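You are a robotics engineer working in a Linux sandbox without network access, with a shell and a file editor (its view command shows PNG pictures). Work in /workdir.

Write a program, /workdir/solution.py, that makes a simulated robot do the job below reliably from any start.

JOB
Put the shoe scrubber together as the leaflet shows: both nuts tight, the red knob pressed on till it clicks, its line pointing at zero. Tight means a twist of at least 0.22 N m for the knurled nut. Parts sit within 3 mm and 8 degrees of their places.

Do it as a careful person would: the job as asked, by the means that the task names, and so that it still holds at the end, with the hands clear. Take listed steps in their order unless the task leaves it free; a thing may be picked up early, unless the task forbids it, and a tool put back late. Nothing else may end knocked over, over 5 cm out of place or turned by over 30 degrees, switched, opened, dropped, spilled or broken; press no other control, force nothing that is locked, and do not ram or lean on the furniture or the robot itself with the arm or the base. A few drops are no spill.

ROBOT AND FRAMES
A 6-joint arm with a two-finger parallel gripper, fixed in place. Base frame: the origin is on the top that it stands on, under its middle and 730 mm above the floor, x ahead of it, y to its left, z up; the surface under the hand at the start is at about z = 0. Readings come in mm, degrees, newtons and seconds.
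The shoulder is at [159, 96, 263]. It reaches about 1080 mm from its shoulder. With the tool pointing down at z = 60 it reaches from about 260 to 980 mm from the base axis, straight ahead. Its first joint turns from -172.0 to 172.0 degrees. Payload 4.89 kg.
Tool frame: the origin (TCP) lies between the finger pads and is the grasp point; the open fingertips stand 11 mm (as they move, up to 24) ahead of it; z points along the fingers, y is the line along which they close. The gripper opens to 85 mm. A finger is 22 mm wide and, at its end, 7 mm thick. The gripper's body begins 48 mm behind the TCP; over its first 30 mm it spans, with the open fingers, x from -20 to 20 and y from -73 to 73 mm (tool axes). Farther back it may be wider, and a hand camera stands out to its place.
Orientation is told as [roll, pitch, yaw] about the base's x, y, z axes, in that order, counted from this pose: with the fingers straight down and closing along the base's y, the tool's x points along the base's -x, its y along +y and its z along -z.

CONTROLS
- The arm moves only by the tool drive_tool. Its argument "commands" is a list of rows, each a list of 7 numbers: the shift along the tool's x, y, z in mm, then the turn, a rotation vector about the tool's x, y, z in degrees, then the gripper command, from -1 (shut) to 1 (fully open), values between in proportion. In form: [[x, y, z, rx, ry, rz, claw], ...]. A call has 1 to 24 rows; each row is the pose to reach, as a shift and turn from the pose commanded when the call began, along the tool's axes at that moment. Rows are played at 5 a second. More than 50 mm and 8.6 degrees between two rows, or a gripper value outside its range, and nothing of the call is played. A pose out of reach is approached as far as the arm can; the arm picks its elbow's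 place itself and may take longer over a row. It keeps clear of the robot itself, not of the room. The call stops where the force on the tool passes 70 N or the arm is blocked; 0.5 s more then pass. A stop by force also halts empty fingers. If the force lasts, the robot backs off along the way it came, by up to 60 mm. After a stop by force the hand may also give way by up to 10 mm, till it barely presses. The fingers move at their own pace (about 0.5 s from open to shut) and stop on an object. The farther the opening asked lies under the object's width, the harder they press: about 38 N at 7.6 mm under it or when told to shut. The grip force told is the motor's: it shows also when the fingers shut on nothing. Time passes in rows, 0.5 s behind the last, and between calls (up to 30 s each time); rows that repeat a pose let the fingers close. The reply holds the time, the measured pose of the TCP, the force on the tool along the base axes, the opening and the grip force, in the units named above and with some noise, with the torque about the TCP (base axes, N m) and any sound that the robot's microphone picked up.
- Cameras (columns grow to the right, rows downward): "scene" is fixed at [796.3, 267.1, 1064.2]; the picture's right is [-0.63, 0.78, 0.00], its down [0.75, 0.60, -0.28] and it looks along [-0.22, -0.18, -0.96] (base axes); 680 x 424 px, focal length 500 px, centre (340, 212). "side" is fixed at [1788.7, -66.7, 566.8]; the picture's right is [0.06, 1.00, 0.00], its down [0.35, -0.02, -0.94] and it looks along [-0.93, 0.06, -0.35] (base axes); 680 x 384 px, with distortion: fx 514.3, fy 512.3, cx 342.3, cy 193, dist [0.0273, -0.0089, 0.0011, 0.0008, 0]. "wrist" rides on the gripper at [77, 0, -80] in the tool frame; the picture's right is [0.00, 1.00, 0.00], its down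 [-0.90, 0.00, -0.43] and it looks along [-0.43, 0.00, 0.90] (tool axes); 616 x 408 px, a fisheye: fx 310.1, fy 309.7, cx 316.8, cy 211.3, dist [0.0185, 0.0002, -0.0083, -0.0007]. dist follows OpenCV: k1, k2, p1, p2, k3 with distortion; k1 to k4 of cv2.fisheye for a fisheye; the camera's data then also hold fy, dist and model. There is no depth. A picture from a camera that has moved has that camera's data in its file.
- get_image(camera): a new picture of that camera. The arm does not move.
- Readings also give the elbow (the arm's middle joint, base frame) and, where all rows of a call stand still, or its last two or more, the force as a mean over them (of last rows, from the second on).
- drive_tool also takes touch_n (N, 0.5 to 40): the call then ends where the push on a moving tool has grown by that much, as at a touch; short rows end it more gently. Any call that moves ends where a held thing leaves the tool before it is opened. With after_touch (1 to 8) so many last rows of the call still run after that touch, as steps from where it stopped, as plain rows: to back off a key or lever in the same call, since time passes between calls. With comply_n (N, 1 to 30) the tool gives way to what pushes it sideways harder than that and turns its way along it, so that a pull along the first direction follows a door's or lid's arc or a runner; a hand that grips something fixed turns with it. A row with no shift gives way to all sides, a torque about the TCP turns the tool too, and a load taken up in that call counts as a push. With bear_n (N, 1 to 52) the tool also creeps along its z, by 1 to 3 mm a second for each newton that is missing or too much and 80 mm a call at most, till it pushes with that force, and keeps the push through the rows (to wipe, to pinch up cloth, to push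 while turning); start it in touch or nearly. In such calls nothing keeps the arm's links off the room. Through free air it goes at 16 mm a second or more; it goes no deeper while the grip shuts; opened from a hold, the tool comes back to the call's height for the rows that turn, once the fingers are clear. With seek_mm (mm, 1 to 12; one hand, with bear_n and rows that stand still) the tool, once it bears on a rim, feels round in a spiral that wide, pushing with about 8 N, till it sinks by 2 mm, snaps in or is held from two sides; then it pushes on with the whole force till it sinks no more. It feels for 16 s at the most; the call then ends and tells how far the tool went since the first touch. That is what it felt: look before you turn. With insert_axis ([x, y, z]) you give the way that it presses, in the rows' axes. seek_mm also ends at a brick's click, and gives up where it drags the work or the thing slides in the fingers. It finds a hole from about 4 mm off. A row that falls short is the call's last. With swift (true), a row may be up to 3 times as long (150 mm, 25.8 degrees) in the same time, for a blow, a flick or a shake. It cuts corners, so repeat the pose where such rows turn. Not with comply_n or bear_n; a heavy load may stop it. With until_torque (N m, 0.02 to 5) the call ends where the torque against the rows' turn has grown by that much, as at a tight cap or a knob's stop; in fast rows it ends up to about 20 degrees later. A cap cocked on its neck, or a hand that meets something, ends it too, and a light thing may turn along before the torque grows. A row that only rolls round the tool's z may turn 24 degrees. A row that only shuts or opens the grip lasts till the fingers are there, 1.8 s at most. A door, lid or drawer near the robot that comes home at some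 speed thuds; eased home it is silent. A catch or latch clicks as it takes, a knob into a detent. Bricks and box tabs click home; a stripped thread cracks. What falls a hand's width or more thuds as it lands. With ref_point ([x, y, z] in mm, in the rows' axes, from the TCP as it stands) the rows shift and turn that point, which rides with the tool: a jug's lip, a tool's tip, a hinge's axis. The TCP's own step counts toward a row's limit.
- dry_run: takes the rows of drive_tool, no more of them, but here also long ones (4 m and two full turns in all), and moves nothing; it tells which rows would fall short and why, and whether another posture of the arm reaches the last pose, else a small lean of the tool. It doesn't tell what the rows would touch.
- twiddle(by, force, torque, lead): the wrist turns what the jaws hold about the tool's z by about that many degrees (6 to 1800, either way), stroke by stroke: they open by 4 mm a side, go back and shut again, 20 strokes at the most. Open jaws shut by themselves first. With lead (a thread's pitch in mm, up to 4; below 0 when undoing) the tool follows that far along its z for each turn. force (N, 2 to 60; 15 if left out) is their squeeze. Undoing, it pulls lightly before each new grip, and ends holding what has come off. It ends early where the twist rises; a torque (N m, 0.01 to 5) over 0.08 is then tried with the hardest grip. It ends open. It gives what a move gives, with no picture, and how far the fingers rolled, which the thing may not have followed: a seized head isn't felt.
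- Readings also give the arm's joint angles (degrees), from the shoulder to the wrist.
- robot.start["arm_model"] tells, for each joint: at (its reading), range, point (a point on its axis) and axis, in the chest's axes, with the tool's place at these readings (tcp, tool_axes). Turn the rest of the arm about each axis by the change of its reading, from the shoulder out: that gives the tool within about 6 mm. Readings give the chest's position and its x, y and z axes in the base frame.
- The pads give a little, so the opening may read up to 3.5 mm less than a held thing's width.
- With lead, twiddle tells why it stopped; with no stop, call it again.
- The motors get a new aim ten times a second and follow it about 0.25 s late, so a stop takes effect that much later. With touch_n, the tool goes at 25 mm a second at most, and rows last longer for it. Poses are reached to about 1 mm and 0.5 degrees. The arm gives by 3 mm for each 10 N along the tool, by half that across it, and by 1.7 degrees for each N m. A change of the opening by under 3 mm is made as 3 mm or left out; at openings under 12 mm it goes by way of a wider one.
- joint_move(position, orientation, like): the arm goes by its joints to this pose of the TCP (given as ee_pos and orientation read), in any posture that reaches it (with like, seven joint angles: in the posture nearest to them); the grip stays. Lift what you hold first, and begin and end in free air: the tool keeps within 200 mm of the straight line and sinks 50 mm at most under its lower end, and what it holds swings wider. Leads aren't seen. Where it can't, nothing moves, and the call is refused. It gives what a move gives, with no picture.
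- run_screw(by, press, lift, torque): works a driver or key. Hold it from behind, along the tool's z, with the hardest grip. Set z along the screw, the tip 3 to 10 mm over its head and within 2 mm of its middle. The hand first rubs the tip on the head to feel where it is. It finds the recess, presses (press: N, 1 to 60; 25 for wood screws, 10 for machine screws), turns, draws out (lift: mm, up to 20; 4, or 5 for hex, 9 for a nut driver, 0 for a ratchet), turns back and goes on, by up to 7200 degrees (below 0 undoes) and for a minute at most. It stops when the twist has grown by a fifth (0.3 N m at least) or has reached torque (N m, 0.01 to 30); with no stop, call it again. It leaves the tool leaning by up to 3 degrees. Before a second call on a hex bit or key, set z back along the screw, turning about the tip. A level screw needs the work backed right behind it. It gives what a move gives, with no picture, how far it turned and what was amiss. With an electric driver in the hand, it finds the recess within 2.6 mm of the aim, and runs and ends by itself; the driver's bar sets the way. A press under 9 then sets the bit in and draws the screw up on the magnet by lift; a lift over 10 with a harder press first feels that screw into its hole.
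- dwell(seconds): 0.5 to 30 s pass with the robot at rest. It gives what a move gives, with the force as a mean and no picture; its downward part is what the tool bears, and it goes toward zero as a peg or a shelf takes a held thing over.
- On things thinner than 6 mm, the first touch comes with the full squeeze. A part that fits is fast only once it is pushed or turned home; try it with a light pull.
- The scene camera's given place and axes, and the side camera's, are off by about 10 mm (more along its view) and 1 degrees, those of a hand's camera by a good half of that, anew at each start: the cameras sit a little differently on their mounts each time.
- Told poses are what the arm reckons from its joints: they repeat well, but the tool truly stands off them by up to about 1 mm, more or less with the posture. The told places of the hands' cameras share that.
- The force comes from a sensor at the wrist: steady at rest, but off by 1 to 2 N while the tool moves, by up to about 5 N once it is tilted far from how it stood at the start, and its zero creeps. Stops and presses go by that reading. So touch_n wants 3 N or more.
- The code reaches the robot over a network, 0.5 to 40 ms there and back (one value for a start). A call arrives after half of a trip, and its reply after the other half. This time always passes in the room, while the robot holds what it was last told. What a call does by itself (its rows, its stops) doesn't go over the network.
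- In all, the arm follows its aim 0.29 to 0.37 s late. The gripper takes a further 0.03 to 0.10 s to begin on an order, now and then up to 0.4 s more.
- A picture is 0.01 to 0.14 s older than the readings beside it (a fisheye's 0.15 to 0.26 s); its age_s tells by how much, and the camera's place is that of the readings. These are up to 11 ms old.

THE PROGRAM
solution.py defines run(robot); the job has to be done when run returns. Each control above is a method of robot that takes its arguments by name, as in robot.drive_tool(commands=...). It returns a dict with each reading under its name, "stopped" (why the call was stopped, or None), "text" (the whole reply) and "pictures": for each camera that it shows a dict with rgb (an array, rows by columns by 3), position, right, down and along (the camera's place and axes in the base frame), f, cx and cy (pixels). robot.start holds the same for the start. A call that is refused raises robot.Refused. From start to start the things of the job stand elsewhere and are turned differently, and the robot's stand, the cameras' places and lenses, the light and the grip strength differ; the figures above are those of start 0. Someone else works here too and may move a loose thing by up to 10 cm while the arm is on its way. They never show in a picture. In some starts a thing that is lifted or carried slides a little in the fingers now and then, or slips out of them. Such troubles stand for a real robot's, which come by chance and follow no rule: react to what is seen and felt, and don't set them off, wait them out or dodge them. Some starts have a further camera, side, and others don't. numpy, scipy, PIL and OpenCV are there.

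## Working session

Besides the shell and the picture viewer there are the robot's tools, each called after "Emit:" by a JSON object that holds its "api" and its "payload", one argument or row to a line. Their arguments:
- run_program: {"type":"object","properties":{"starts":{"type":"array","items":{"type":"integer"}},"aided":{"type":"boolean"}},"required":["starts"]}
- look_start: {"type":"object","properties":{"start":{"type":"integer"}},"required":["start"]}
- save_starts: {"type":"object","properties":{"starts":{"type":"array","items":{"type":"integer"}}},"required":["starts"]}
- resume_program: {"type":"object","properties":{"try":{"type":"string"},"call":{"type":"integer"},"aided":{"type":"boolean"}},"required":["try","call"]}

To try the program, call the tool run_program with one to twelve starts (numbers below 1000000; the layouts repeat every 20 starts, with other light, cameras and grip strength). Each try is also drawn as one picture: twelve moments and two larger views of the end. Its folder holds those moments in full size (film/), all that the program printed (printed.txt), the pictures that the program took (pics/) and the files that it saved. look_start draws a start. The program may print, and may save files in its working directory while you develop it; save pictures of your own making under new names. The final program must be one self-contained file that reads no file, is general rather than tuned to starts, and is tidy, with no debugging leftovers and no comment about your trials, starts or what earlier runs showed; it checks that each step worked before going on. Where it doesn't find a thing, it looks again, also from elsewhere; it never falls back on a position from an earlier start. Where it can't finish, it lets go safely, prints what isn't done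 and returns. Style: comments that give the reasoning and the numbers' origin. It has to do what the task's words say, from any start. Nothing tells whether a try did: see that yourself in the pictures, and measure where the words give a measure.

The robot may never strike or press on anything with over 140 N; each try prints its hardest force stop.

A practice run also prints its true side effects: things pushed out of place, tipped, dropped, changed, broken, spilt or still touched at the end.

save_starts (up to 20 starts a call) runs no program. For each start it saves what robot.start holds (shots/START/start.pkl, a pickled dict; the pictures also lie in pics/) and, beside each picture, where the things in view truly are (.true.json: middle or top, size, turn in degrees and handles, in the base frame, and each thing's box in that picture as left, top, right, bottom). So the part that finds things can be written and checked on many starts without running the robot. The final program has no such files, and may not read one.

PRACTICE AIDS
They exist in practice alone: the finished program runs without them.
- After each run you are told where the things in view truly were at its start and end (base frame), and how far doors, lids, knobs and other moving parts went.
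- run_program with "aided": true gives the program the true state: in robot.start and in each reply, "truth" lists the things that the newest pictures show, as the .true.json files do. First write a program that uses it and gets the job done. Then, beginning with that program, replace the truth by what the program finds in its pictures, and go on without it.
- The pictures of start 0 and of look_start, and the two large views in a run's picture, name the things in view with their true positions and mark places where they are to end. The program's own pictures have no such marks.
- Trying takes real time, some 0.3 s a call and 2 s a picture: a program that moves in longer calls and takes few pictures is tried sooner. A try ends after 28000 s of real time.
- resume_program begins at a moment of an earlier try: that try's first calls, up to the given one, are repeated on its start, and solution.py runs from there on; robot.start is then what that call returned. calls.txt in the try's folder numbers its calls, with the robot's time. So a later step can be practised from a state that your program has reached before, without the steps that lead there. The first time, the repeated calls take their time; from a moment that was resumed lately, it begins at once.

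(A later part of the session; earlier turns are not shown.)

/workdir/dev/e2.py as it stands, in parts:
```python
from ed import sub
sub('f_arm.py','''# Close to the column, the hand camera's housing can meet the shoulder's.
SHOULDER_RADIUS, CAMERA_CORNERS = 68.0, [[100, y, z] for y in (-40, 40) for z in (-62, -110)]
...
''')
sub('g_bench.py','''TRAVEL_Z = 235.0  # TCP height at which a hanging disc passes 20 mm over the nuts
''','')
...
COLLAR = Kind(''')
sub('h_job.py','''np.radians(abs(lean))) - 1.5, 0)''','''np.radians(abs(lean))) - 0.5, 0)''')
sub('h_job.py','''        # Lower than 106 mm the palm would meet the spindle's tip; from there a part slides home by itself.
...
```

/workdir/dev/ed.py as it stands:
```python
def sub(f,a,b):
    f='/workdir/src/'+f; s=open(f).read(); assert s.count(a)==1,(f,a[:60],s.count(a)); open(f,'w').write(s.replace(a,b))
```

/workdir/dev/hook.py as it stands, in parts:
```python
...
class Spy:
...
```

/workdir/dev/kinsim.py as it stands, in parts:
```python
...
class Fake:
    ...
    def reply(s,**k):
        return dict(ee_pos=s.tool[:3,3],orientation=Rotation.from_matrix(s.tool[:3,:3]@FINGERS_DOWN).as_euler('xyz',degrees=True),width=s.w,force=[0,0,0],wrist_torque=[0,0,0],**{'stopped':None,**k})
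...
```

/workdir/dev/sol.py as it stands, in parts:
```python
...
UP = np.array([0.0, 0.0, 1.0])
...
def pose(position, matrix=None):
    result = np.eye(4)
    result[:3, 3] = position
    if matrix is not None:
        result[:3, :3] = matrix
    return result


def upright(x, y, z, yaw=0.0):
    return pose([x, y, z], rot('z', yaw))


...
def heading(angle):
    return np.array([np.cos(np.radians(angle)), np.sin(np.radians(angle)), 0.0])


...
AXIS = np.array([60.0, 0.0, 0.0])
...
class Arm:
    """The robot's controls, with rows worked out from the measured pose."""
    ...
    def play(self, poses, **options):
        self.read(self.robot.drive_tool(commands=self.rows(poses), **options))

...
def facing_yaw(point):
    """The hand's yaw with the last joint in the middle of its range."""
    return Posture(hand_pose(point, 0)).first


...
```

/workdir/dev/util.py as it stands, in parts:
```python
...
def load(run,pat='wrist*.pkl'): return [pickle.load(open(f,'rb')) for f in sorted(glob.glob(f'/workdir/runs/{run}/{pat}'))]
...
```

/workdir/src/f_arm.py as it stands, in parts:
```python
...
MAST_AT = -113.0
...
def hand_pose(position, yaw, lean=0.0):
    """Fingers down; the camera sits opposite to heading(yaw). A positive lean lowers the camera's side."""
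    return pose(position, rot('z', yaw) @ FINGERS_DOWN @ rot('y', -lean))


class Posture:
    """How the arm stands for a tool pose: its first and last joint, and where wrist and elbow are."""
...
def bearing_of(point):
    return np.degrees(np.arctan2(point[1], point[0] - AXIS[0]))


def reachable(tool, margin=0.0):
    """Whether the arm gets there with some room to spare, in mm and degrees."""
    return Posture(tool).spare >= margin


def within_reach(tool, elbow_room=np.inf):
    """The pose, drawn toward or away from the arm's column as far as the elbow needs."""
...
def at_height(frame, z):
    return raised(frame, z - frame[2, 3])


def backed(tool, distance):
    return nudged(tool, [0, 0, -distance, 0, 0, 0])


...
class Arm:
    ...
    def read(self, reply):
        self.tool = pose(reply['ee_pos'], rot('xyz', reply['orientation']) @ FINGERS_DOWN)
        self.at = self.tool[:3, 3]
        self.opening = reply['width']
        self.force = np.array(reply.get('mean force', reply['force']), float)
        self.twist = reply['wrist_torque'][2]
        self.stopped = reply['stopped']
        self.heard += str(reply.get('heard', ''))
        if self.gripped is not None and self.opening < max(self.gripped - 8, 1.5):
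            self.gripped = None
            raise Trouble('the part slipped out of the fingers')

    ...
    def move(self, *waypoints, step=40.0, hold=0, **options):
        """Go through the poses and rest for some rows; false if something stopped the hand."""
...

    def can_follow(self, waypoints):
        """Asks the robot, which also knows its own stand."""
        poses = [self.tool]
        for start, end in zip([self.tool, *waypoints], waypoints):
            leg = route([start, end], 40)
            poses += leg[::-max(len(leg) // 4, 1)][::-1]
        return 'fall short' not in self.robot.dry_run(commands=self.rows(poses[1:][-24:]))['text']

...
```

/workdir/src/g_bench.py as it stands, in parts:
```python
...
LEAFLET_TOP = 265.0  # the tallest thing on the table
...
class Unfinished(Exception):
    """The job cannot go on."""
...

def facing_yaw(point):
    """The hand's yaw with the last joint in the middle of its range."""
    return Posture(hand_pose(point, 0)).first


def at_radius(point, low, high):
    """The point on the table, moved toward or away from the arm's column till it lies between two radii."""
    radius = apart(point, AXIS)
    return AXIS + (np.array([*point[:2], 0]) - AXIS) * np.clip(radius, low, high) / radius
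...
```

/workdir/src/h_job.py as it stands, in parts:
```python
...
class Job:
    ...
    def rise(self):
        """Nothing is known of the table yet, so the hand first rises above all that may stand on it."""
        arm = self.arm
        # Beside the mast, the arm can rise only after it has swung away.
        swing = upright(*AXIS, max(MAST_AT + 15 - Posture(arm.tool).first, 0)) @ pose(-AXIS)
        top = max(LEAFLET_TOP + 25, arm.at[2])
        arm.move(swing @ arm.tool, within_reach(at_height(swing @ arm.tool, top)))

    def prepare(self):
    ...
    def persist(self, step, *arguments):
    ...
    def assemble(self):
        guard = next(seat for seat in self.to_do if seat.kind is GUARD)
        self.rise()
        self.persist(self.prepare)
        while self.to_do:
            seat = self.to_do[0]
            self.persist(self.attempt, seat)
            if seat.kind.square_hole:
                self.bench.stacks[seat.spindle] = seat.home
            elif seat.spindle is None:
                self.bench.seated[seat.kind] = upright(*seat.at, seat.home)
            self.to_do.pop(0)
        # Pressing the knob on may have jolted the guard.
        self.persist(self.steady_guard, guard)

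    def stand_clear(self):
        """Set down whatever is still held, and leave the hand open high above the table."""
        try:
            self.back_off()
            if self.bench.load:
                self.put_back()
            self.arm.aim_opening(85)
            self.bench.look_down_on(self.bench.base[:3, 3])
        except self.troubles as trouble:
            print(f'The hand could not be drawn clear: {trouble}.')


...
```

```bash
cd /workdir; cat src/a_head.py; cat dev/post.py; cat dev/build.sh; cat dev/hook.py; ls runs | tail -15; cat runs/029_start179/log.txt | head -60 | cut -c1-260
```

```text
"""Put the shoe scrubber together as its leaflet shows.

Order of the leaflet: seal collars, blue, yellow and white brush discs, knurled
nuts, splash guard, then speed knob and soap cup.

The hand camera is first calibrated against the arm's own motion. Every part is
then found by its colours, measured by fitting its edges, measured again in the
fingers, brought home by feel, and looked at in its place before the next step.

Lengths are in mm, angles in degrees, forces in N. A pose is a 4 x 4 matrix.
"""
from itertools import cycle, groupby, islice, product

import cv2
import numpy as np
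from scipy.optimize import least_squares
from scipy.spatial.transform import Rotation

UP = np.array([0.0, 0.0, 1.0])


# ------------------------------------------------------------------ geometry

def wrap(angle, period=360.0):
    return (angle + period / 2) % period - period / 2


def rot(axis, angle):
    return Rotation.from_euler(axis, angle, degrees=True).as_matrix()


def pose(position, matrix=None):
    result = np.eye(4)
    result[:3, 3] = position
    if matrix is not None:
        result[:3, :3] = matrix
    return result


def upright(x, y, z, yaw=0.0):
    return pose([x, y, z], rot('z', yaw))


def apply(frame, points):
    return np.asarray(points, float) @ frame[:3, :3].T + frame[:3, 3]


def inverse(frame):
    return pose(-frame[:3, :3].T @ frame[:3, 3], frame[:3, :3].T)


def yaw_of(frame):
    return np.degrees(np.arctan2(frame[1, 0] - frame[0, 1], frame[0, 0] + frame[1, 1]))


def tilt_of(frame):
    return np.degrees(np.arccos(np.clip(frame[2, 2], -1, 1)))


def heading(angle):
    return np.array([np.cos(np.radians(angle)), np.sin(np.radians(angle)), 0.0])


def apart(a, b):
    """Level distance between two points."""
    return float(np.hypot(a[0] - b[0], a[1] - b[1]))


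def nudged(frame, step):
    """The frame shifted by step[:3] and turned by step[3:], along its own axes."""
    return frame @ pose(step[:3], Rotation.from_rotvec(step[3:], degrees=True).as_matrix())


def difference(start, end):
    """The step for which nudged(start, step) is end."""
    change = inverse(start) @ end
    return np.r_[change[:3, 3], Rotation.from_matrix(change[:3, :3]).as_rotvec(degrees=True)]

import sys; sys.path.insert(0,'/workdir/dev')
from util import *
import os
for s in sorted(map(int,os.listdir('/workdir/shots'))):
    if len(sys.argv)>1 and s<int(sys.argv[1]): continue
    st=pickle.load(open(f'/workdir/shots/{s}/start.pkl','rb'))
    P=Posture(pose(st['ee_pos'],rot('xyz',st['orientation'])@FINGERS_DOWN)); j=st['joint angles']
    odd=abs(wrap(P.last-j[6]))>10 or abs(P.first-j[0])>5
    if odd or len(sys.argv)>2: print(s,s%20,st['ee_pos'],st['orientation'],j,'model',round(P.first,1),round(P.last,1),'ODD' if odd else '')
#!/bin/bash
# dev/sol.py: library with DEV lines; solution.py: dev build (default) or clean final build ("final")
cd /workdir; cat src/*.py > dev/sol.py
if [ "$1" = final ]; then grep -v '  # DEV$' dev/sol.py > solution.py; else cat dev/sol.py dev/hook.py $1 > solution.py; fi

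# ---- development hooks
import pickle as _pk, time as _tm
_LOG=open('log.txt','w')
def log(*a):
    with np.printoptions(suppress=True,precision=2,linewidth=200,legacy='1.25'): print(*a,file=_LOG,flush=True)
_STD=('stopped','text','time','ee_pos','orientation','force','mean force','wrist_torque','width','finger_force','joint angles','elbow',"joints allow a turn about the tool's z of",'chest position','chest axes','truth','pictures','arm_model')
class Spy:
    def __init__(s,robot): s.r=robot; s.start=robot.start; s.Refused=robot.Refused; s.n=0; s.k=0; s.last=robot.start; s.truth=robot.start.get('truth'); globals()['_SPY']=s
    def __getattr__(s,name):
        def call(**kw):
            r=getattr(s.r,name)(**kw); s.k+=1
            if r.get('truth') and r.get('pictures'): s.truth=r['truth']
            if name=='get_image':
                l=s.last; fn=f"{kw['camera']}{s.n:03d}"; s.n+=1; log(f'  #{s.k} PIC',fn)
                _pk.dump(dict(pic=r['pictures'][kw['camera']],p=np.array(l['ee_pos']),R=rot('xyz',l['orientation'])@FINGERS_DOWN,w=l['width'],truth=r.get('truth')),open(fn+'.pkl','wb'))
            elif name=='dry_run': log(f'  #{s.k} dry',r['text'][:150])
            else:
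                s.last=r; o={k:v for k,v in kw.items() if k!='commands'}
                log(f'  #{s.k} {name[:5]}',len(kw.get('commands',[])),o or '','t',r['time'],r['ee_pos'],r['orientation'],'F',r.get('mean force',r['force']),'Tz',r['wrist_torque'][2],'w',r['width'],r['finger_force'],'j',r['joint angles'][0],r['joint angles'][1],r['joint angles'][6],('STOP '+r['stopped'][:90]) if r['stopped'] else '',{k:v for k,v in r.items() if k not in _STD and not k.startswith('stopped')} or '')
            return r
        return call
    def true(s,name): return [t for t in s.truth if t['name']==name]
def true_frame(t): return upright(*t['centre'][:2],0 if t['name']=='scrubber base' else t['foot_top_z'][1],t['yaw'])
def TRUTH(kind,fit):
    T=[t for t in (_SPY.truth or []) if t['name']==kind.name]
    if not T: return ''
    t=min(T,key=lambda t:apart(t['centre'],fit.at)); top=np.array(t['centre'])+[0,0,kind.height/2]
    return 'ERR %s yaw %.0f tilt %s'%(np.round(fit.at-top,1),wrap(fit.yaw-t['yaw'],kind.period) if kind.period else 0,t['tilt'])
027_start118
027_start138
027_start158
027_start169
028_start138
029_start175
029_start176
029_start178
029_start179
029_start180
029_start182
029_start183
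029_start184
029_start185
029_start188
  #1 drive 2  t 2.1 [307.5, 237.9, 453.5] [0.0, 0.0, 0.1] F [-0.39, -0.19, 0.17] Tz -0.02 w 85.0 0.0 j 20.9 3.3 -159.2  
  #2 PIC scene000
  #3 PIC wrist001
  #4 drive 19  t 6.1 [603.0, 114.7, 346.6] [-0.2, 0.2, -6.3] F [-0.5, -0.5, -0.1] Tz 0.0 w 85.0 0.0 j -1.9 35.8 -175.6  {'out of reach, approached as far as the arm can': 'row 14 (row 14: joint 4, 6 at its end (1 is at the shoulder); short by 12.0 mm and 1.0 d
  #5 drive 6  t 8.1 [550.4, 197.2, 379.5] [-0.2, 0.0, -3.9] F [-0.7, -0.5, -0.5] Tz -0.01 w 85.0 0.1 j 7.3 31.1 -168.8  
TROUBLE the arm was held up on its way
  #6 drive 4  t 9.6 [550.5, 197.1, 379.4] [-0.2, -0.1, -3.8] F [-0.64, -0.45, -0.4] Tz -0.01 w 85.0 0.1 j 7.3 31.1 -168.8  
  #7 PIC scene002
  #8 PIC wrist003
  #9 drive 9  t 11.6 [602.7, 114.7, 346.1] [-0.2, 0.6, -6.4] F [-0.8, -0.1, 0.5] Tz -0.02 w 85.0 0.1 j -1.9 36.0 -175.6  {'out of reach, approached as far as the arm can': 'row 4 (row 4: joint 4, 6 at its end (1 is at the shoulder); short by 11.0 mm and 1.0 de
  #10 drive 6  t 13.5 [550.5, 196.8, 378.6] [-0.3, -0.2, -4.0] F [-0.5, -0.8, -0.5] Tz -0.01 w 85.0 0.0 j 7.4 31.0 -168.7  
TROUBLE the arm was held up on its way
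  #11 drive 4  t 15.0 [550.1, 196.8, 378.8] [-0.3, -0.2, -4.0] F [-0.22, -1.01, -0.12] Tz -0.01 w 85.0 0.0 j 7.4 31.0 -168.7  
  #12 PIC scene004
  #13 PIC wrist005
  #14 drive 9  t 17.1 [599.4, 122.1, 349.2] [-0.2, 0.0, -5.7] F [-0.9, -0.3, 0.3] Tz 0.02 w 85.0 0.1 j -1.2 35.2 -175.4  {'out of reach, approached as far as the arm can': 'row 4 (row 4: joint 4, 6 at its end (1 is at the shoulder); short by 20.0 mm and 0.0 de
  #15 drive 6  t 19.0 [549.6, 196.8, 379.3] [-0.4, -0.2, -4.0] F [-0.4, -0.2, -0.6] Tz -0.02 w 85.0 0.0 j 7.4 30.9 -168.6  
TROUBLE the arm was held up on its way
  #16 drive 4  t 20.5 [549.7, 196.6, 379.3] [-0.4, -0.1, -4.0] F [-0.5, -0.36, -0.65] Tz -0.01 w 85.0 0.1 j 7.4 31.0 -168.7  
  #17 PIC scene006
  #18 PIC wrist007
  #19 drive 9  t 22.5 [603.2, 115.4, 346.5] [-0.4, 0.5, -6.3] F [-0.6, -0.6, 0.1] Tz -0.01 w 85.0 0.1 j -1.8 36.1 -175.5  {'out of reach, approached as far as the arm can': 'row 4 (row 4: joint 4, 6 at its end (1 is at the shoulder); short by 11.0 mm and 1.0 d
  #20 drive 6  t 24.5 [549.1, 196.4, 378.9] [-0.6, -0.3, -4.0] F [-0.6, -0.6, -0.2] Tz -0.01 w 85.0 0.0 j 7.4 30.8 -168.6  
TROUBLE the arm was held up on its way
  #21 drive 4  t 26.0 [549.2, 196.3, 378.6] [-0.5, -0.3, -4.0] F [-0.52, -0.71, -0.13] Tz -0.01 w 85.0 0.1 j 7.4 30.8 -168.6  
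  #22 PIC scene008
  #23 PIC wrist009
  #24 drive 9  t 28.0 [598.6, 121.7, 348.9] [-0.4, 0.5, -5.9] F [-0.4, 0.0, 0.0] Tz 0.01 w 85.0 0.0 j -1.2 35.5 -175.3  {'out of reach, approached as far as the arm can': 'row 4 (row 4: joint 4, 6 at its end (1 is at the shoulder); short by 20.0 mm and 0.0 deg
  #25 drive 6  t 29.9 [548.2, 196.3, 378.5] [-0.2, -0.6, -3.9] F [-0.1, -0.2, -0.3] Tz -0.02 w 85.0 0.1 j 7.3 30.4 -168.8  
TROUBLE the arm was held up on its way
  #26 drive 4  t 31.4 [548.3, 196.2, 378.5] [-0.2, -0.6, -3.9] F [-0.08, -0.1, -0.31] Tz -0.02 w 85.0 0.0 j 7.3 30.4 -168.8  
  #27 PIC scene010
  #28 PIC wrist011
  #29 drive 9  t 33.5 [598.8, 121.5, 350.0] [-0.3, 0.0, -5.9] F [-1.0, -0.5, 0.1] Tz 0.0 w 85.0 0.0 j -1.2 35.1 -175.3  {'out of reach, approached as far as the arm can': 'row 4 (row 4: joint 4, 6 at its end (1 is at the shoulder); short by 20.0 mm and 0.0 deg
  #30 drive 6  t 35.4 [547.6, 196.3, 378.6] [-0.4, -0.5, -3.7] F [-0.7, -0.3, 0.2] Tz -0.04 w 85.0 0.0 j 7.4 30.4 -168.9  
TROUBLE the arm was held up on its way
  #31 drive 4  t 36.9 [547.7, 196.1, 378.6] [-0.3, -0.5, -3.8] F [-0.78, -0.16, 0.14] Tz -0.04 w 85.0 0.0 j 7.3 30.4 -168.9  
  #32 PIC scene012
  #33 PIC wrist013
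  #34 drive 9  t 39.0 [598.4, 122.6, 349.3] [-0.5, 0.1, -5.6] F [-0.5, -0.6, 0.2] Tz -0.01 w 85.0 0.1 j -1.0 35.2 -175.4  {'out of reach, approached as far as the arm can': 'row 4 (row 4: joint 4, 6 at its end (1 is at the shoulder); short by 20.0 mm and 0.0 d
  #35 drive 6  t 40.9 [547.5, 195.3, 378.8] [-0.2, -0.4, -3.9] F [-0.5, -0.4, -0.2] Tz -0.02 w 85.0 0.1 j 7.2 30.3 -169.0  
TROUBLE the arm was held up on its way
  #36 drive 4  t 42.4 [547.6, 195.2, 378.7] [-0.1, -0.4, -3.9] F [-0.63, -0.48, -0.19] Tz -0.03 w 85.0 0.0 j 7.1 30.3 -169.0  
  #37 PIC scene014
  #38 PIC wrist015
  #39 drive 9  t 44.4 [597.4, 122.0, 350.2] [-0.2, 0.1, -5.9] F [-0.4, -0.5, 0.0] Tz 0.0 w 85.0 0.1 j -1.2 35.0 -175.3  {'out of reach, approached as far as the arm can': 'row 4 (row 4: joint 4, 6 at its end (1 is at the shoulder); short by 20.0 mm and 0.0 deg
  #40 drive 6  t 46.4 [548.2, 195.4, 378.6] [-0.3, -0.3, -4.0] F [-0.7, -0.7, 0.2] Tz -0.01 w 85.0 0.1 j 7.2 30.5 -168.8  
TROUBLE the arm was held up on its way
  #41 drive 4  t 47.9 [548.3, 195.2, 378.5] [-0.3, -0.3, -4.0] F [-0.5, -0.57, 0.11] Tz 0.0 w 85.0 0.0 j 7.2 30.5 -168.8  
  #42 drive 9  t 49.4 [598.6, 121.9, 348.9] [-0.1, 0.3, -5.8] F [-0.4, -0.2, 0.5] Tz -0.02 w 85.0 0.1 j -1.2 35.3 -175.4  {'out of reach, approached as far as the arm can': 'row 4 (row 4: joint 4, 6 at its end (1 is at the shoulder); short by 21.0 mm and 0.0 d
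  #43 drive 6  t 51.3 [547.4, 194.8, 378.4] [-0.5, -0.4, -4.0] F [-0.4, -0.3, 0.0] Tz -0.01 w 85.0 0.0 j 7.3 30.4 -168.7  
```

```bash
cd /workdir/dev; python3 post.py 0 all | cut -c1-200 | awk '{print}' | sort -k2,2n -k1,1n | awk '$2==19 || $2==5 || $2==4' ; ls ../shots/179 ../shots/179/pics ../shots/205/pics ../shots/224/pics; python3 - <<'E'
import pickle
st=pickle.load(open('/workdir/shots/179/start.pkl','rb'))
print(st['arm_model'])
print(st['text'])
E
```

```text
4 4 [698.9, -156.7, 350.8] [-0.1, -0.1, -0.1] [-25.5, 22.0, 0.0, 77.5, 99.6, 90.1, -25.5] model -25.5 -25.4 
24 4 [499.1, -317.8, 374.2] [0.0, 0.0, 0.0] [-50.2, 5.6, 0.0, 94.6, 100.3, 90.0, -50.2] model -50.2 -50.2 
204 4 [510.0, -379.2, 283.2] [0.1, 0.0, 0.0] [-53.3, 15.3, 0.0, 96.8, 112.1, 89.9, -53.3] model -53.3 -53.3 
224 4 [320.1, 220.0, 454.4] [0.0, 0.1, 0.0] [16.6, 2.9, 0.0, 85.8, 268.7, -90.0, -163.3] model 17.1 17.1 ODD
244 4 [525.2, -38.8, 343.8] [0.0, 0.0, 0.1] [-21.6, -4.0, 0.0, 109.0, 105.0, 90.0, -21.6] model -21.4 -21.5 
264 4 [569.5, -101.0, 350.1] [0.0, 0.1, -0.1] [-26.2, 3.2, 0.0, 100.8, 104.0, 90.0, -26.1] model -26.1 -26.0 
284 4 [543.2, -317.8, 374.8] [-0.1, 0.0, 0.0] [-46.7, 10.6, 0.0, 88.8, 99.5, 90.0, -46.7] model -46.7 -46.7 
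5 5 [623.1, -175.7, 277.0] [0.1, 0.0, 0.0] [-30.5, 15.8, 0.0, 97.2, 112.9, 89.9, -30.5] model -30.5 -30.5 
25 5 [469.2, 72.4, 454.4] [0.0, 0.0, 0.0] [-9.0, -13.2, 0.0, 100.3, 87.2, 90.0, -9.0] model -8.7 -8.7 
205 5 [304.9, 240.9, 454.5] [0.1, -0.1, 0.0] [21.2, 3.2, 0.0, 85.4, 268.8, -89.9, -158.8] model 21.6 21.6 ODD
225 5 [381.1, -73.4, 374.2] [0.1, 0.0, -0.1] [-37.0, -26.2, 0.0, 120.3, 94.0, 89.9, -36.9] model -36.9 -36.8 
245 5 [565.2, -61.5, 351.4] [0.0, 0.0, 0.0] [-22.3, 1.7, 0.0, 102.3, 104.0, 90.0, -22.3] model -22.2 -22.2 
265 5 [473.9, -30.4, 303.4] [0.0, 0.0, 0.0] [-23.2, -9.9, 0.0, 120.3, 110.4, 90.0, -23.2] model -23.0 -23.0 
285 5 [539.5, -158.3, 373.9] [0.0, 0.2, -0.1] [-33.6, 0.3, 0.0, 100.3, 100.5, 90.1, -33.5] model -33.6 -33.5 
19 19 [559.9, 29.8, 284.5] [0.0, 0.0, -0.1] [-12.2, 3.6, 0.0, 110.6, 114.2, 90.0, -12.1] model -12.1 -12.0 
39 19 [555.5, -104.4, 347.1] [0.0, 0.0, 0.0] [-27.3, 1.5, 0.0, 103.1, 104.6, 90.0, -27.3] model -27.2 -27.2 
179 19 [307.5, 238.0, 453.7] [0.0, 0.0, 0.1] [20.5, 3.3, 0.0, 85.5, 268.8, -90.0, -159.6] model 20.9 20.8 ODD
239 19 [369.3, -300.6, 315.7] [0.1, 0.0, 0.0] [-62.3, -8.2, 0.0, 117.0, 108.7, 90.0, -62.3] model -62.3 -62.3 
259 19 [472.9, 31.4, 374.1] [0.0, 0.1, 0.1] [-14.7, -12.6, 0.0, 111.7, 99.0, 90.0, -14.7] model -14.5 -14.6 
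279 19 [319.4, 349.9, 375.0] [0.1, 0.0, 0.1] [35.5, -9.8, 0.0, 109.3, 99.6, 89.9, 35.4] model 35.5 35.4 
../shots/179:
pics
start.pkl

../shots/179/pics:
000_scene.json
000_scene.png
000_scene.true.json
000_side.json
000_side.png
000_side.true.json
000_wrist.json
000_wrist.png
000_wrist.true.json

../shots/205/pics:
000_scene.json
000_scene.png
000_scene.true.json
000_side.json
000_side.png
000_side.true.json
000_wrist.json
000_wrist.png
000_wrist.true.json

../shots/224/pics:
000_scene.json
000_scene.png
000_scene.true.json
000_side.json
000_side.png
000_side.true.json
000_wrist.json
000_wrist.png
000_wrist.true.json
{'at': [20.52, 3.26, 0.0, 85.5, 268.77, -89.99, -159.55], 'range': [[-170.0, 170.0], [-95.0, 112.0], [0.0, 0.0], [2.0, 164.0], [-66.0, 273.0], [-170.0, 170.0], [-175.0, 175.0]], 'point': [[60.0, 0.0, 0.0], [11.6, 129.2, 0.0], [11.6, 129.2, 0.0], [80.2, 15.0, 424.3], [447.2, 152.4, 432.8], [402.7, 271.4, 432.8], [309.0, 236.3, 332.8]], 'axis': [[0.0, 0.0, 1.0], [-0.3506, 0.9365, 0.0], [0.0, 0.0, 0.0], [-0.3506, 0.9365, 0.0], [0.3506, -0.9365, 0.0], [0.9365, 0.3506, 0.0001], [0.0001, 0.0002, -1.0]], 'slides': [False, False, False, False, False, False, False], 'tcp': [309.1, 236.4, 190.8], 'tool_axes': [[-1.0, -0.0013, -0.0001], [-0.0013, 1.0, 0.0002], [0.0001, 0.0002, -1.0]]}
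time: 0.0
ee_pos: [307.5, 238.0, 453.7]
orientation: [0.0, 0.0, 0.1]
force: [0.0, 0.0, 0.0]
wrist_torque: [0.0, 0.0, 0.0]
width: 85.0
finger_force: 0.1
joint angles: [20.5, 3.3, 0.0, 85.5, 268.8, -90.0, -159.6]
elbow: [79.0, 17.2, 687.0]
chest position: [-1.6, 1.8, 263.2]
chest axes: [[1.0, 0.0, 0.0], [0.0, 1.0, 0.0], [0.0, 0.0, 1.0]]
```

View /workdir/shots/179/pics/000_side.png

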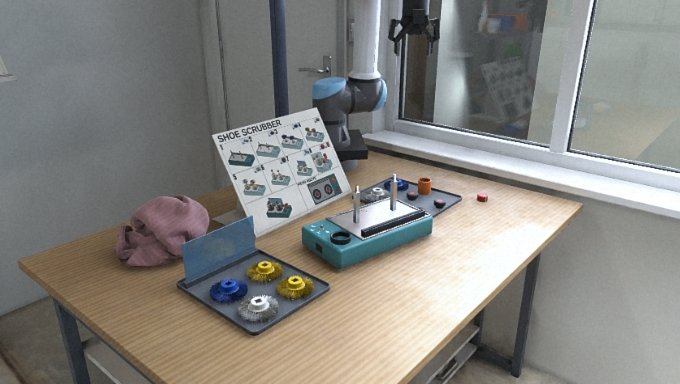

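View /workdir/shots/179/pics/000_scene.png

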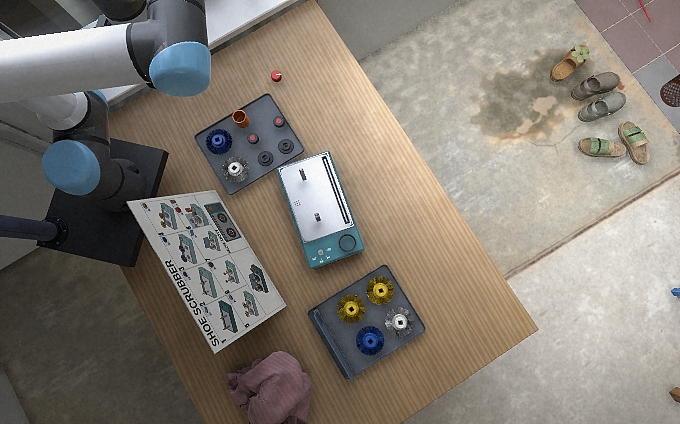

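View /workdir/shots/224/pics/000_side.png

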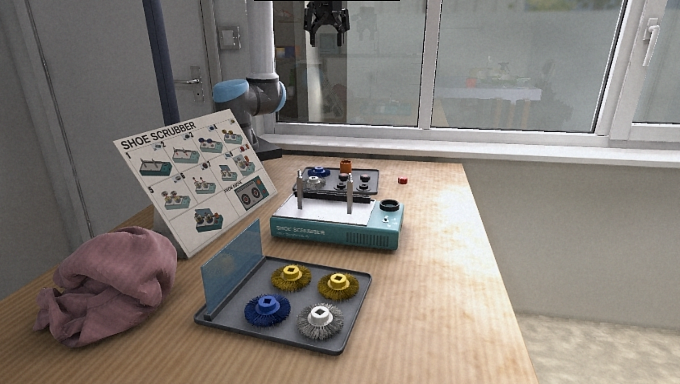

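```bash
cd /workdir; cat > dev/exflip.py <<'E'

def run(robot):
    robot = Spy(robot)
    arm = Arm(robot)
    j = robot.start['joint angles']
    print('start', robot.start['ee_pos'], j)
    swing = upright(*AXIS, -20 - j[0]) @ pose(-AXIS)
    target = swing @ arm.tool
    n = int(abs(-20 - j[0]) / 4) + 1
    arm.play([upright(*AXIS, (-20 - j[0]) * k / n) @ pose(-AXIS) @ arm.tool for k in range(1, n + 1)] + [target] * 2)
    print('swung', arm.at, robot.last['joint angles'], arm.stopped)
    for radius, z in ((480, 450), (560, 450), (400, 450), (480, 550), (650, 400)):
        at = AXIS + radius * heading(0) + z * UP
        yaw = facing_yaw(at)
        try:
            r = robot.joint_move(position=[float(v) for v in at], orientation=[0, 0, float(yaw)], like=[float(yaw), 0, 0, 95, 95, 90, 0])
            print(radius, z, r['text'])
            break
        except robot.Refused as e:
            print(radius, z, 'refused', e)
E
dev/build.sh dev/exflip.py
```

```text
(no output)
```

Emit:
{"api": "run_program", "payload": {
  "starts": [179],
  "aided": true
}}

```text
start 179: the program ran to its end; ended at 10 s after 2 calls; force stops 0; side effects: none; picture: runs/035_start179/film.png
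truly, at the start (base frame, mm): scrubber base middle [625.0, 72.0, 82.0], turned -58.0 degrees; seal collar middle [418.0, 195.0, 11.0], turned 145.0 degrees; blue brush disc middle [855.0, -270.0, 17.0], turned 146.0 degrees; yellow brush disc middle [854.0, -123.0, 17.0], turned 126.0 degrees; white brush disc middle [338.0, 139.0, 17.0], turned 155.0 degrees; seal collar middle [471.0, 248.0, 11.0], turned 120.0 degrees; blue brush disc middle [263.0, 214.0, 17.0], turned 120.0 degrees; yellow brush disc middle [781.0, -194.0, 17.0], turned 139.0 degrees; white brush disc middle [928.0, -199.0, 17.0], turned 112.0 degrees; splash guard middle [752.0, -296.0, 59.0], turned 134.0 degrees; soap cup middle [317.0, 296.0, 27.0], turned 135.0 degrees; knurled nut middle [367.0, 246.0, 15.0], turned 135.0 degrees; knurled nut middle [433.0, 317.0, 15.0], turned -52.0 degrees; speed knob middle [384.0, 468.0, 10.0], turned -72.0 degrees
truly, at the end (base frame, mm): scrubber base middle [625.0, 72.0, 82.0], turned -58.0 degrees; seal collar middle [418.0, 195.0, 11.0], turned 145.0 degrees; blue brush disc middle [855.0, -270.0, 17.0], turned 146.0 degrees; yellow brush disc middle [854.0, -123.0, 17.0], turned 126.0 degrees; white brush disc middle [338.0, 139.0, 17.0], turned 155.0 degrees; seal collar middle [471.0, 248.0, 11.0], turned 120.0 degrees; blue brush disc middle [263.0, 214.0, 17.0], turned 120.0 degrees; yellow brush disc middle [781.0, -194.0, 17.0], turned 139.0 degrees; white brush disc middle [928.0, -199.0, 17.0], turned 112.0 degrees; splash guard middle [752.0, -296.0, 59.0], turned 134.0 degrees; soap cup middle [317.0, 296.0, 27.0], turned 135.0 degrees; knurled nut middle [367.0, 246.0, 15.0], turned 135.0 degrees; knurled nut middle [433.0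, 317.0, 15.0], turned -52.0 degrees; speed knob middle [384.0, 468.0, 10.0], turned -72.0 degrees; shoe scrubber leaflet middle [374.0, -153.0, 133.0], turned 136.0 degrees
start [307.5, 238.0, 453.7] [20.5, 3.3, 0.0, 85.5, 268.8, -90.0, -159.6]
swung [402.6  20.4 453.5] [-19.4, 3.3, 0.0, 85.5, 268.8, -90.2, -158.9] None
480 450 time: 10.4
ee_pos: [540.8, -0.2, 450.1]
orientation: [0.1, 0.1, -16.2]
force: [0.0, -0.2, 0.2]
wrist_torque: [0.03, 0.0, 0.02]
width: 85.0
finger_force: 0.1
joint angles: [-16.3, -4.1, 0.0, 93.3, 89.1, 89.9, -0.1]
elbow: [32.9, 15.0, 687.0]
chest position: [-0.1, 0.2, 263.0]
chest axes: [[1.0, 0.0, 0.0], [0.0, 1.0, 0.0], [0.0, 0.0, 1.0]]
```

View /workdir/runs/035_start179/film.png

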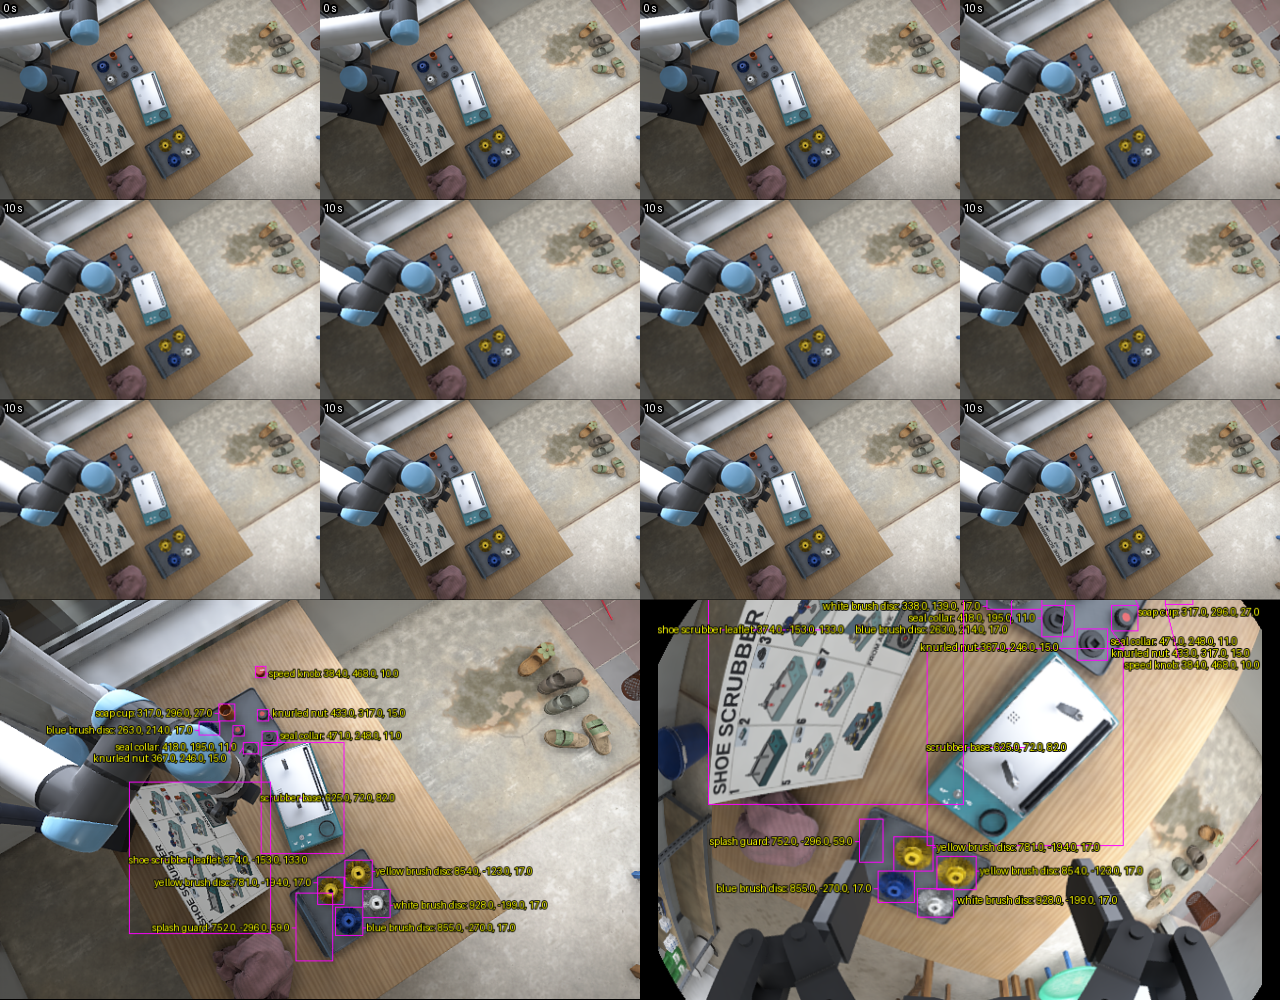

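```bash
cd /workdir/dev; python3 - <<'E'
from ed import sub
sub('f_arm.py',"""        self.twist = reply['wrist_torque'][2]
""","""        self.twist = reply['wrist_torque'][2]
        self.last_joint = reply['joint angles'][-1]
""")
sub('f_arm.py',"""def backed(tool, distance):""","""def swung(tool, angle):
    \"\"\"The pose after a turn of the first joint alone.\"\"\"
    return upright(*AXIS, angle) @ pose(-AXIS) @ tool


def backed(tool, distance):""")
sub('f_arm.py',"""    def can_follow(self, waypoints):""","""    def turned_over(self):
        \"\"\"Whether the wrist is in the other of its two postures, in which the last joint is half a turn off.\"\"\"
        return abs(Posture(self.tool).last - self.last_joint) > 90

    def change_posture(self, at):
        \"\"\"Go by the joints to a point, with the fingers down and the wrist as Posture takes it to be.\"\"\"
        first = float(facing_yaw(at))
        self.read(self.robot.joint_move(position=at.tolist(), orientation=[0, 0, first],
                                        like=[first, 0, 0, 90, 90, 90, 0]))

    def can_follow(self, waypoints):""")
sub('g_bench.py','''def facing_yaw(point):
    """The hand's yaw with the last joint in the middle of its range."""
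    return Posture(hand_pose(point, 0)).first


''','')
sub('f_arm.py','''def reachable(tool, margin=0.0):
    """Whether the arm gets there with some room to spare, in mm and degrees."""
    return Posture(tool).spare >= margin
''','''def facing_yaw(point):
    """The hand's yaw with the last joint in the middle of its range."""
    return Posture(hand_pose(point, 0)).first


def reachable(tool):
    return Posture(tool).spare >= 0
''')
sub('h_job.py','''        swing = upright(*AXIS, max(MAST_AT + 15 - Posture(arm.tool).first, 0)) @ pose(-AXIS)
        top = max(LEAFLET_TOP + 25, arm.at[2])
        arm.move(swing @ arm.tool, within_reach(at_height(swing @ arm.tool, top)))
''','''        free = swung(arm.tool, max(MAST_AT + 15 - Posture(arm.tool).first, 0))
        arm.move(free, within_reach(at_height(free, max(LEAFLET_TOP + 25, arm.at[2]))))

    def right_wrist(self):
        """The arm may start with its wrist turned over, and reaches little that way."""
        arm = self.arm
        for radius in (480, 400, 560):
            if not arm.turned_over():
                return
            # A move by the joints may stray by 200 mm and sink by 50, so it is made high up and away from the walls.
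            arm.move(swung(at_height(arm.tool, LEAFLET_TOP + 185), -bearing_of(arm.at)))
            try:
                arm.change_posture(AXIS + radius * heading(0) + arm.at[2] * UP)
            except self.troubles as trouble:
                print(f'The wrist is still turned over: {trouble}.')
        if arm.turned_over():
            raise Unfinished('the arm could not take its working posture')
''')
sub('h_job.py','''        self.rise()
        self.persist(self.prepare)''','''        self.rise()
        self.right_wrist()
        self.persist(self.prepare)''')
sub('h_job.py','''        """Set down whatever is still held, and leave the hand open high above the table."""
        try:''','''        """Set down whatever is still held, and leave the hand open high above the table."""
        if self.bench.base is None:
            return
        try:''')
E
grep -n "reachable(" ../src/*.py; ./build.sh; python3 stats.py 029; python3 feeds.py 4 029
```

```text
../src/f_arm.py:64:def reachable(tool):
../src/h_job.py:65:    if arm.spare < 0 or not reachable(raised(tool, 35)):
../src/h_job.py:97:                cost += awkwardness(grip, points, blocks) if reachable(backed(grip, 40)) else np.inf
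../src/h_job.py:337:        for tool in islice((tool for tool in stations if reachable(tool) and arm.can_follow(bench.way_to(tool))), 3):
029_start175 felt 80.85727279304614 80.0
029_start176 TROUBLE the speed knob is not where it was
029_start176 felt 80.25764202962193 80.0
029_start178 felt 81.15742048803638 80.0
029_start179 TROUBLE the arm was held up on its way
029_start179 TROUBLE the arm was held up on its way
029_start179 TROUBLE the arm was held up on its way
029_start179 TROUBLE the arm was held up on its way
029_start179 TROUBLE the arm was held up on its way
029_start179 TROUBLE the arm was held up on its way
029_start179 TROUBLE the arm was held up on its way
029_start179 TROUBLE the arm was held up on its way
029_start182 TROUBLE the yellow brush disc is not where it was
029_start182 felt 80.25734664054126 80.0
029_start183 TROUBLE the white brush disc is not where it was
029_start183 felt 80.75734664054126 80.0
029_start184 TROUBLE the knurled nut is not where it was
029_start184 felt 81.15760510635239 80.0
029_start185 felt 149.5866480933915 150.0
029_start185 felt 81.05730971682182 80.0
029_start188 TROUBLE the yellow brush disc is not where it was
seal collar | seated n 18 share [0.65 0.73 0.81] dz [-1.55 -0.54  0.18] | feeds [1, 1, 1, 1, 1, 2] of 18
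     held share [0.67 0.77] xy [0.66 1.28] z [-1.07 -0.2   0.5 ] yaw [3. 4.] | measure share [0.7  0.77] [0.66 0.71] z 0.0
blue brush | seated n 19 share [0.44 0.64 0.72] dz [-1.17 -0.28  0.44] | feeds [1, 1, 2, 2, 2, 4] of 18
     held share [0.6  0.74] xy [0.79 1.82] z [-1.58 -0.3   1.  ] yaw [1. 3.] | measure share [0.64 0.67] [0.43 0.62] z -0.6499999999999999
yellow brush | seated n 18 share [0.53 0.58 0.72] dz [-1.01 -0.3   0.5 ] | feeds [1, 1, 2, 4, 4, 8] of 18
     held share [0.62 0.84] xy [0.77 1.68] z [-1.57 -0.25  0.6 ] yaw [1.7 5. ] | measure share [0.34 0.7 ] [0.   0.65] z -0.8
white brush | seated n 22 share [0.43 0.47 0.54] dz [-1.16 -0.27  0.63] | feeds [1, 2, 2, 2, 4, 5] of 18
     held share [0.64 0.81] xy [0.71 1.63] z [-1.07 -0.45  0.5 ] yaw [3. 4.] | measure share [0.43 0.66] [0.   0.63] z -0.6
knurled nut | seated n 18 share [0.81 0.81 0.84] dz [-0.85 -0.52  0.19] | feeds [1, 1, 1, 1, 1, 1] of 18
     held share [0.96 0.98] xy [0.64 1.51] z [-0.8  -0.2   0.67] yaw [0. 0.] | measure share [0.4  0.79] [0.   0.79] z -0.4
splash guard | seated n 24 share [0.   0.11 0.64] dz [-1.79 -0.44  0.75] | feeds [1, 1, 1, 1, 1, 1] of 9
     held share [0.42 0.59] xy [0.89 1.37] z [-1.96 -0.9   0.22] yaw [1. 1.] | measure share [0.67 0.8 ] [0.7  0.74] z -1.05
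speed knob | seated n 9 share [0.58 0.68 0.82] dz [-0.42  0.13  1.  ] | feeds [1, 1, 1, 2, 2, 2] of 9
     held share [0.88 0.91] xy [0.91 1.55] z [-0.84  0.1   1.08] yaw [2. 4.] | measure share [0.5 0.8] [0.   0.76] z 0.6499999999999999
soap cup | seated n 9 share [0.9  0.92 0.97] dz [-0.6   0.25  0.74] | feeds [1, 1, 1, 2, 2, 4] of 9
     held share [0.87 0.91] xy [0.94 1.6 ] z [-1.34 -0.1   0.44] yaw [0. 0.] | measure share [0.71 0.86] [0.8  0.81] z -0.25
tighten [(2161, 0.08, 1), (2204, -0.22, 1), (2154, -0.17, 1), (2154, -0.12, 1), (84, 0.05, 0), (128, 0.02, 0), (172, -0.02, 0), (216, 0.03, 0), (260, 0.03, 0), (304, 0.03, 0), (348, 0.01, 0), (392, 0.03, 0), (436, 0.05, 0), (480, 0.03, 0), (524, 0.03, 0), (568, 0.03, 0), (612, 0.03, 0), (656, 0.06, 0), (700, 0.02, 0), (744, 0.04, 0), (788, 0.03, 0), (832, 0.04, 0), (876, 0.03, 0), (920, -0.01, 0), (964, 0.03, 0), (1008, 0.03, 0), (1052, 0.03, 0), (1096, 0.02, 0), (1140, 0.04, 0), (1184, 0.04, 0), (1228, 0.05, 0), (1272, 0.03, 0), (1316, 0.04, 0), (1360, 0.03, 0), (1404, 0.04, 0), (1448, 0.02, 0), (1492, 0.03, 0), (1536, 0.04, 0), (1580, 0.02, 0), (1624, 0.03, 0), (1668, 0.01, 0), (1712, -0.05, 0), (1756, -0.02, 0), (1800, -0.01, 0), (1844, -0.03, 0), (1888, 0.03, 0), (1932, 0.0, 0), (1976, 0.04, 0), (2020, 0.04, 0), (2064, 0.03, 0), (2108, 0.03, 0), (2152, -0.02, 0), (2196, 0.0, 1), (2210, -0.4, 1), (2203, -0.39, 1), (2154, -0.13, 1), (2158, -0.02, 1), (2203, 0.15, 1), (2211, -0.42, 1), (2204, -0.25, 1), (2153, 0.05, 1), (2153, -0.06, 1), (2154, -0.21, 1), (2154, -0.16, 1), (2212, -0.3, 1), (2154, -0.06, 1)]
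029_start182 soap cup ERR [-1.5 -0.2 -1.4] yaw 0 tilt 1
     [0. 0. 0.] [  0.86  -0.21 113.16   0.29] True
     [ 1.3  -0.32  0.  ] [  0.88  -0.33 113.16  -0.21] True
     [ 2.6  -0.32  0.  ] [  2.18  -0.38 114.16  -0.11] True
     [-0.   -0.32  0.  ] [  0.48  -0.32 103.17   0.19] False
029_start183 white brush ERR [-0.4  0.5 -0.5] yaw -1 tilt 1
     [0. 0. 0.] [ -0.26   0.9  168.28  -0.03] True
     [-0.39  1.34  0.  ] [ -0.21   0.48 168.09  -0.03] True
     [0.91 1.34 0.  ] [  0.28   1.33 168.49  -0.03] True
     [-1.69  1.34  0.  ] [ -1.     0.66 166.88   0.07] True
     [-0.66  0.31  0.  ] [ -0.87   0.31 158.99   0.07] False
029_start184 blue brush ERR [-2.2  0.   0.4] yaw -0 tilt 1
     [0. 0. 0.] [ -0.15   0.38 169.35   0.27] True
     [-0.22  0.58  0.  ] [ -0.58   0.73 168.85  -0.13] True
     [1.08 0.58 0.  ] [  0.69  -0.05 169.45   0.17] True
     [-1.52  0.58  0.  ] [ -1.17   0.91 158.85  -0.33] False
029_start184 yellow brush ERR [ 0.3  0.1 -1.4] yaw 1 tilt 0
     [0. 0. 0.] [ -0.38  -0.1  166.66   0.02] True
     [-0.58 -0.15  0.  ] [ -0.13  -0.47 166.77  -0.08] True
     [ 0.72 -0.15  0.  ] [ -0.11  -0.25 166.76   0.02] True
     [-1.88 -0.15  0.  ] [ -0.38  -0.35 166.77  -0.08] True
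     [-0.58  1.15  0.  ] [ -0.03   0.26 166.95  -0.09] True
     [-0.58 -1.45  0.  ] [ -0.2   -0.51 166.47   0.12] True
     [-0.58 -0.15  5.  ] [ -0.55  -0.18 167.16   5.12] True
     [-0.58 -0.15 -5.  ] [ -0.23  -0.08 159.26  -4.98] False
029_start188 yellow brush ERR [ 0.8  0.7 -0.1] yaw -0 tilt 0
     [0. 0. 0.] [  0.12  -0.17 166.98   0.01] True
     [ 0.18 -0.26  0.  ] [  0.12  -0.16 166.88   0.01] True
     [ 1.48 -0.26  0.  ] [  0.37  -0.59 167.28  -0.09] True
     [-1.12 -0.26  0.  ] [ -0.55   0.33 158.68  -0.09] False
029_start188 yellow brush ERR [0.1 1.3 0. ] yaw -1 tilt 0
     [0. 0. 0.] [  0.11  -0.02 167.46  -0.26] True
     [ 0.17 -0.03  0.  ] [  0.27  -0.04 167.46   0.24] True
     [ 1.47 -0.03  0.  ] [  0.83  -0.57 167.86   0.24] True
     [-1.13 -0.03  0.  ] [ -0.55   0.18 158.86   0.24] False
029_start188 white brush ERR [-0.4  1.6  1.2] yaw 2 tilt 0
     [0. 0. 0.] [  0.03   0.42 168.76   0.25] True
     [0.04 0.63 0.  ] [ -0.29   0.4  168.36  -0.25] True
     [1.34 0.63 0.  ] [  0.52   1.3  168.95   0.25] True
     [-1.26  0.63  0.  ] [ -1.12   0.19 158.66   0.25] False
```

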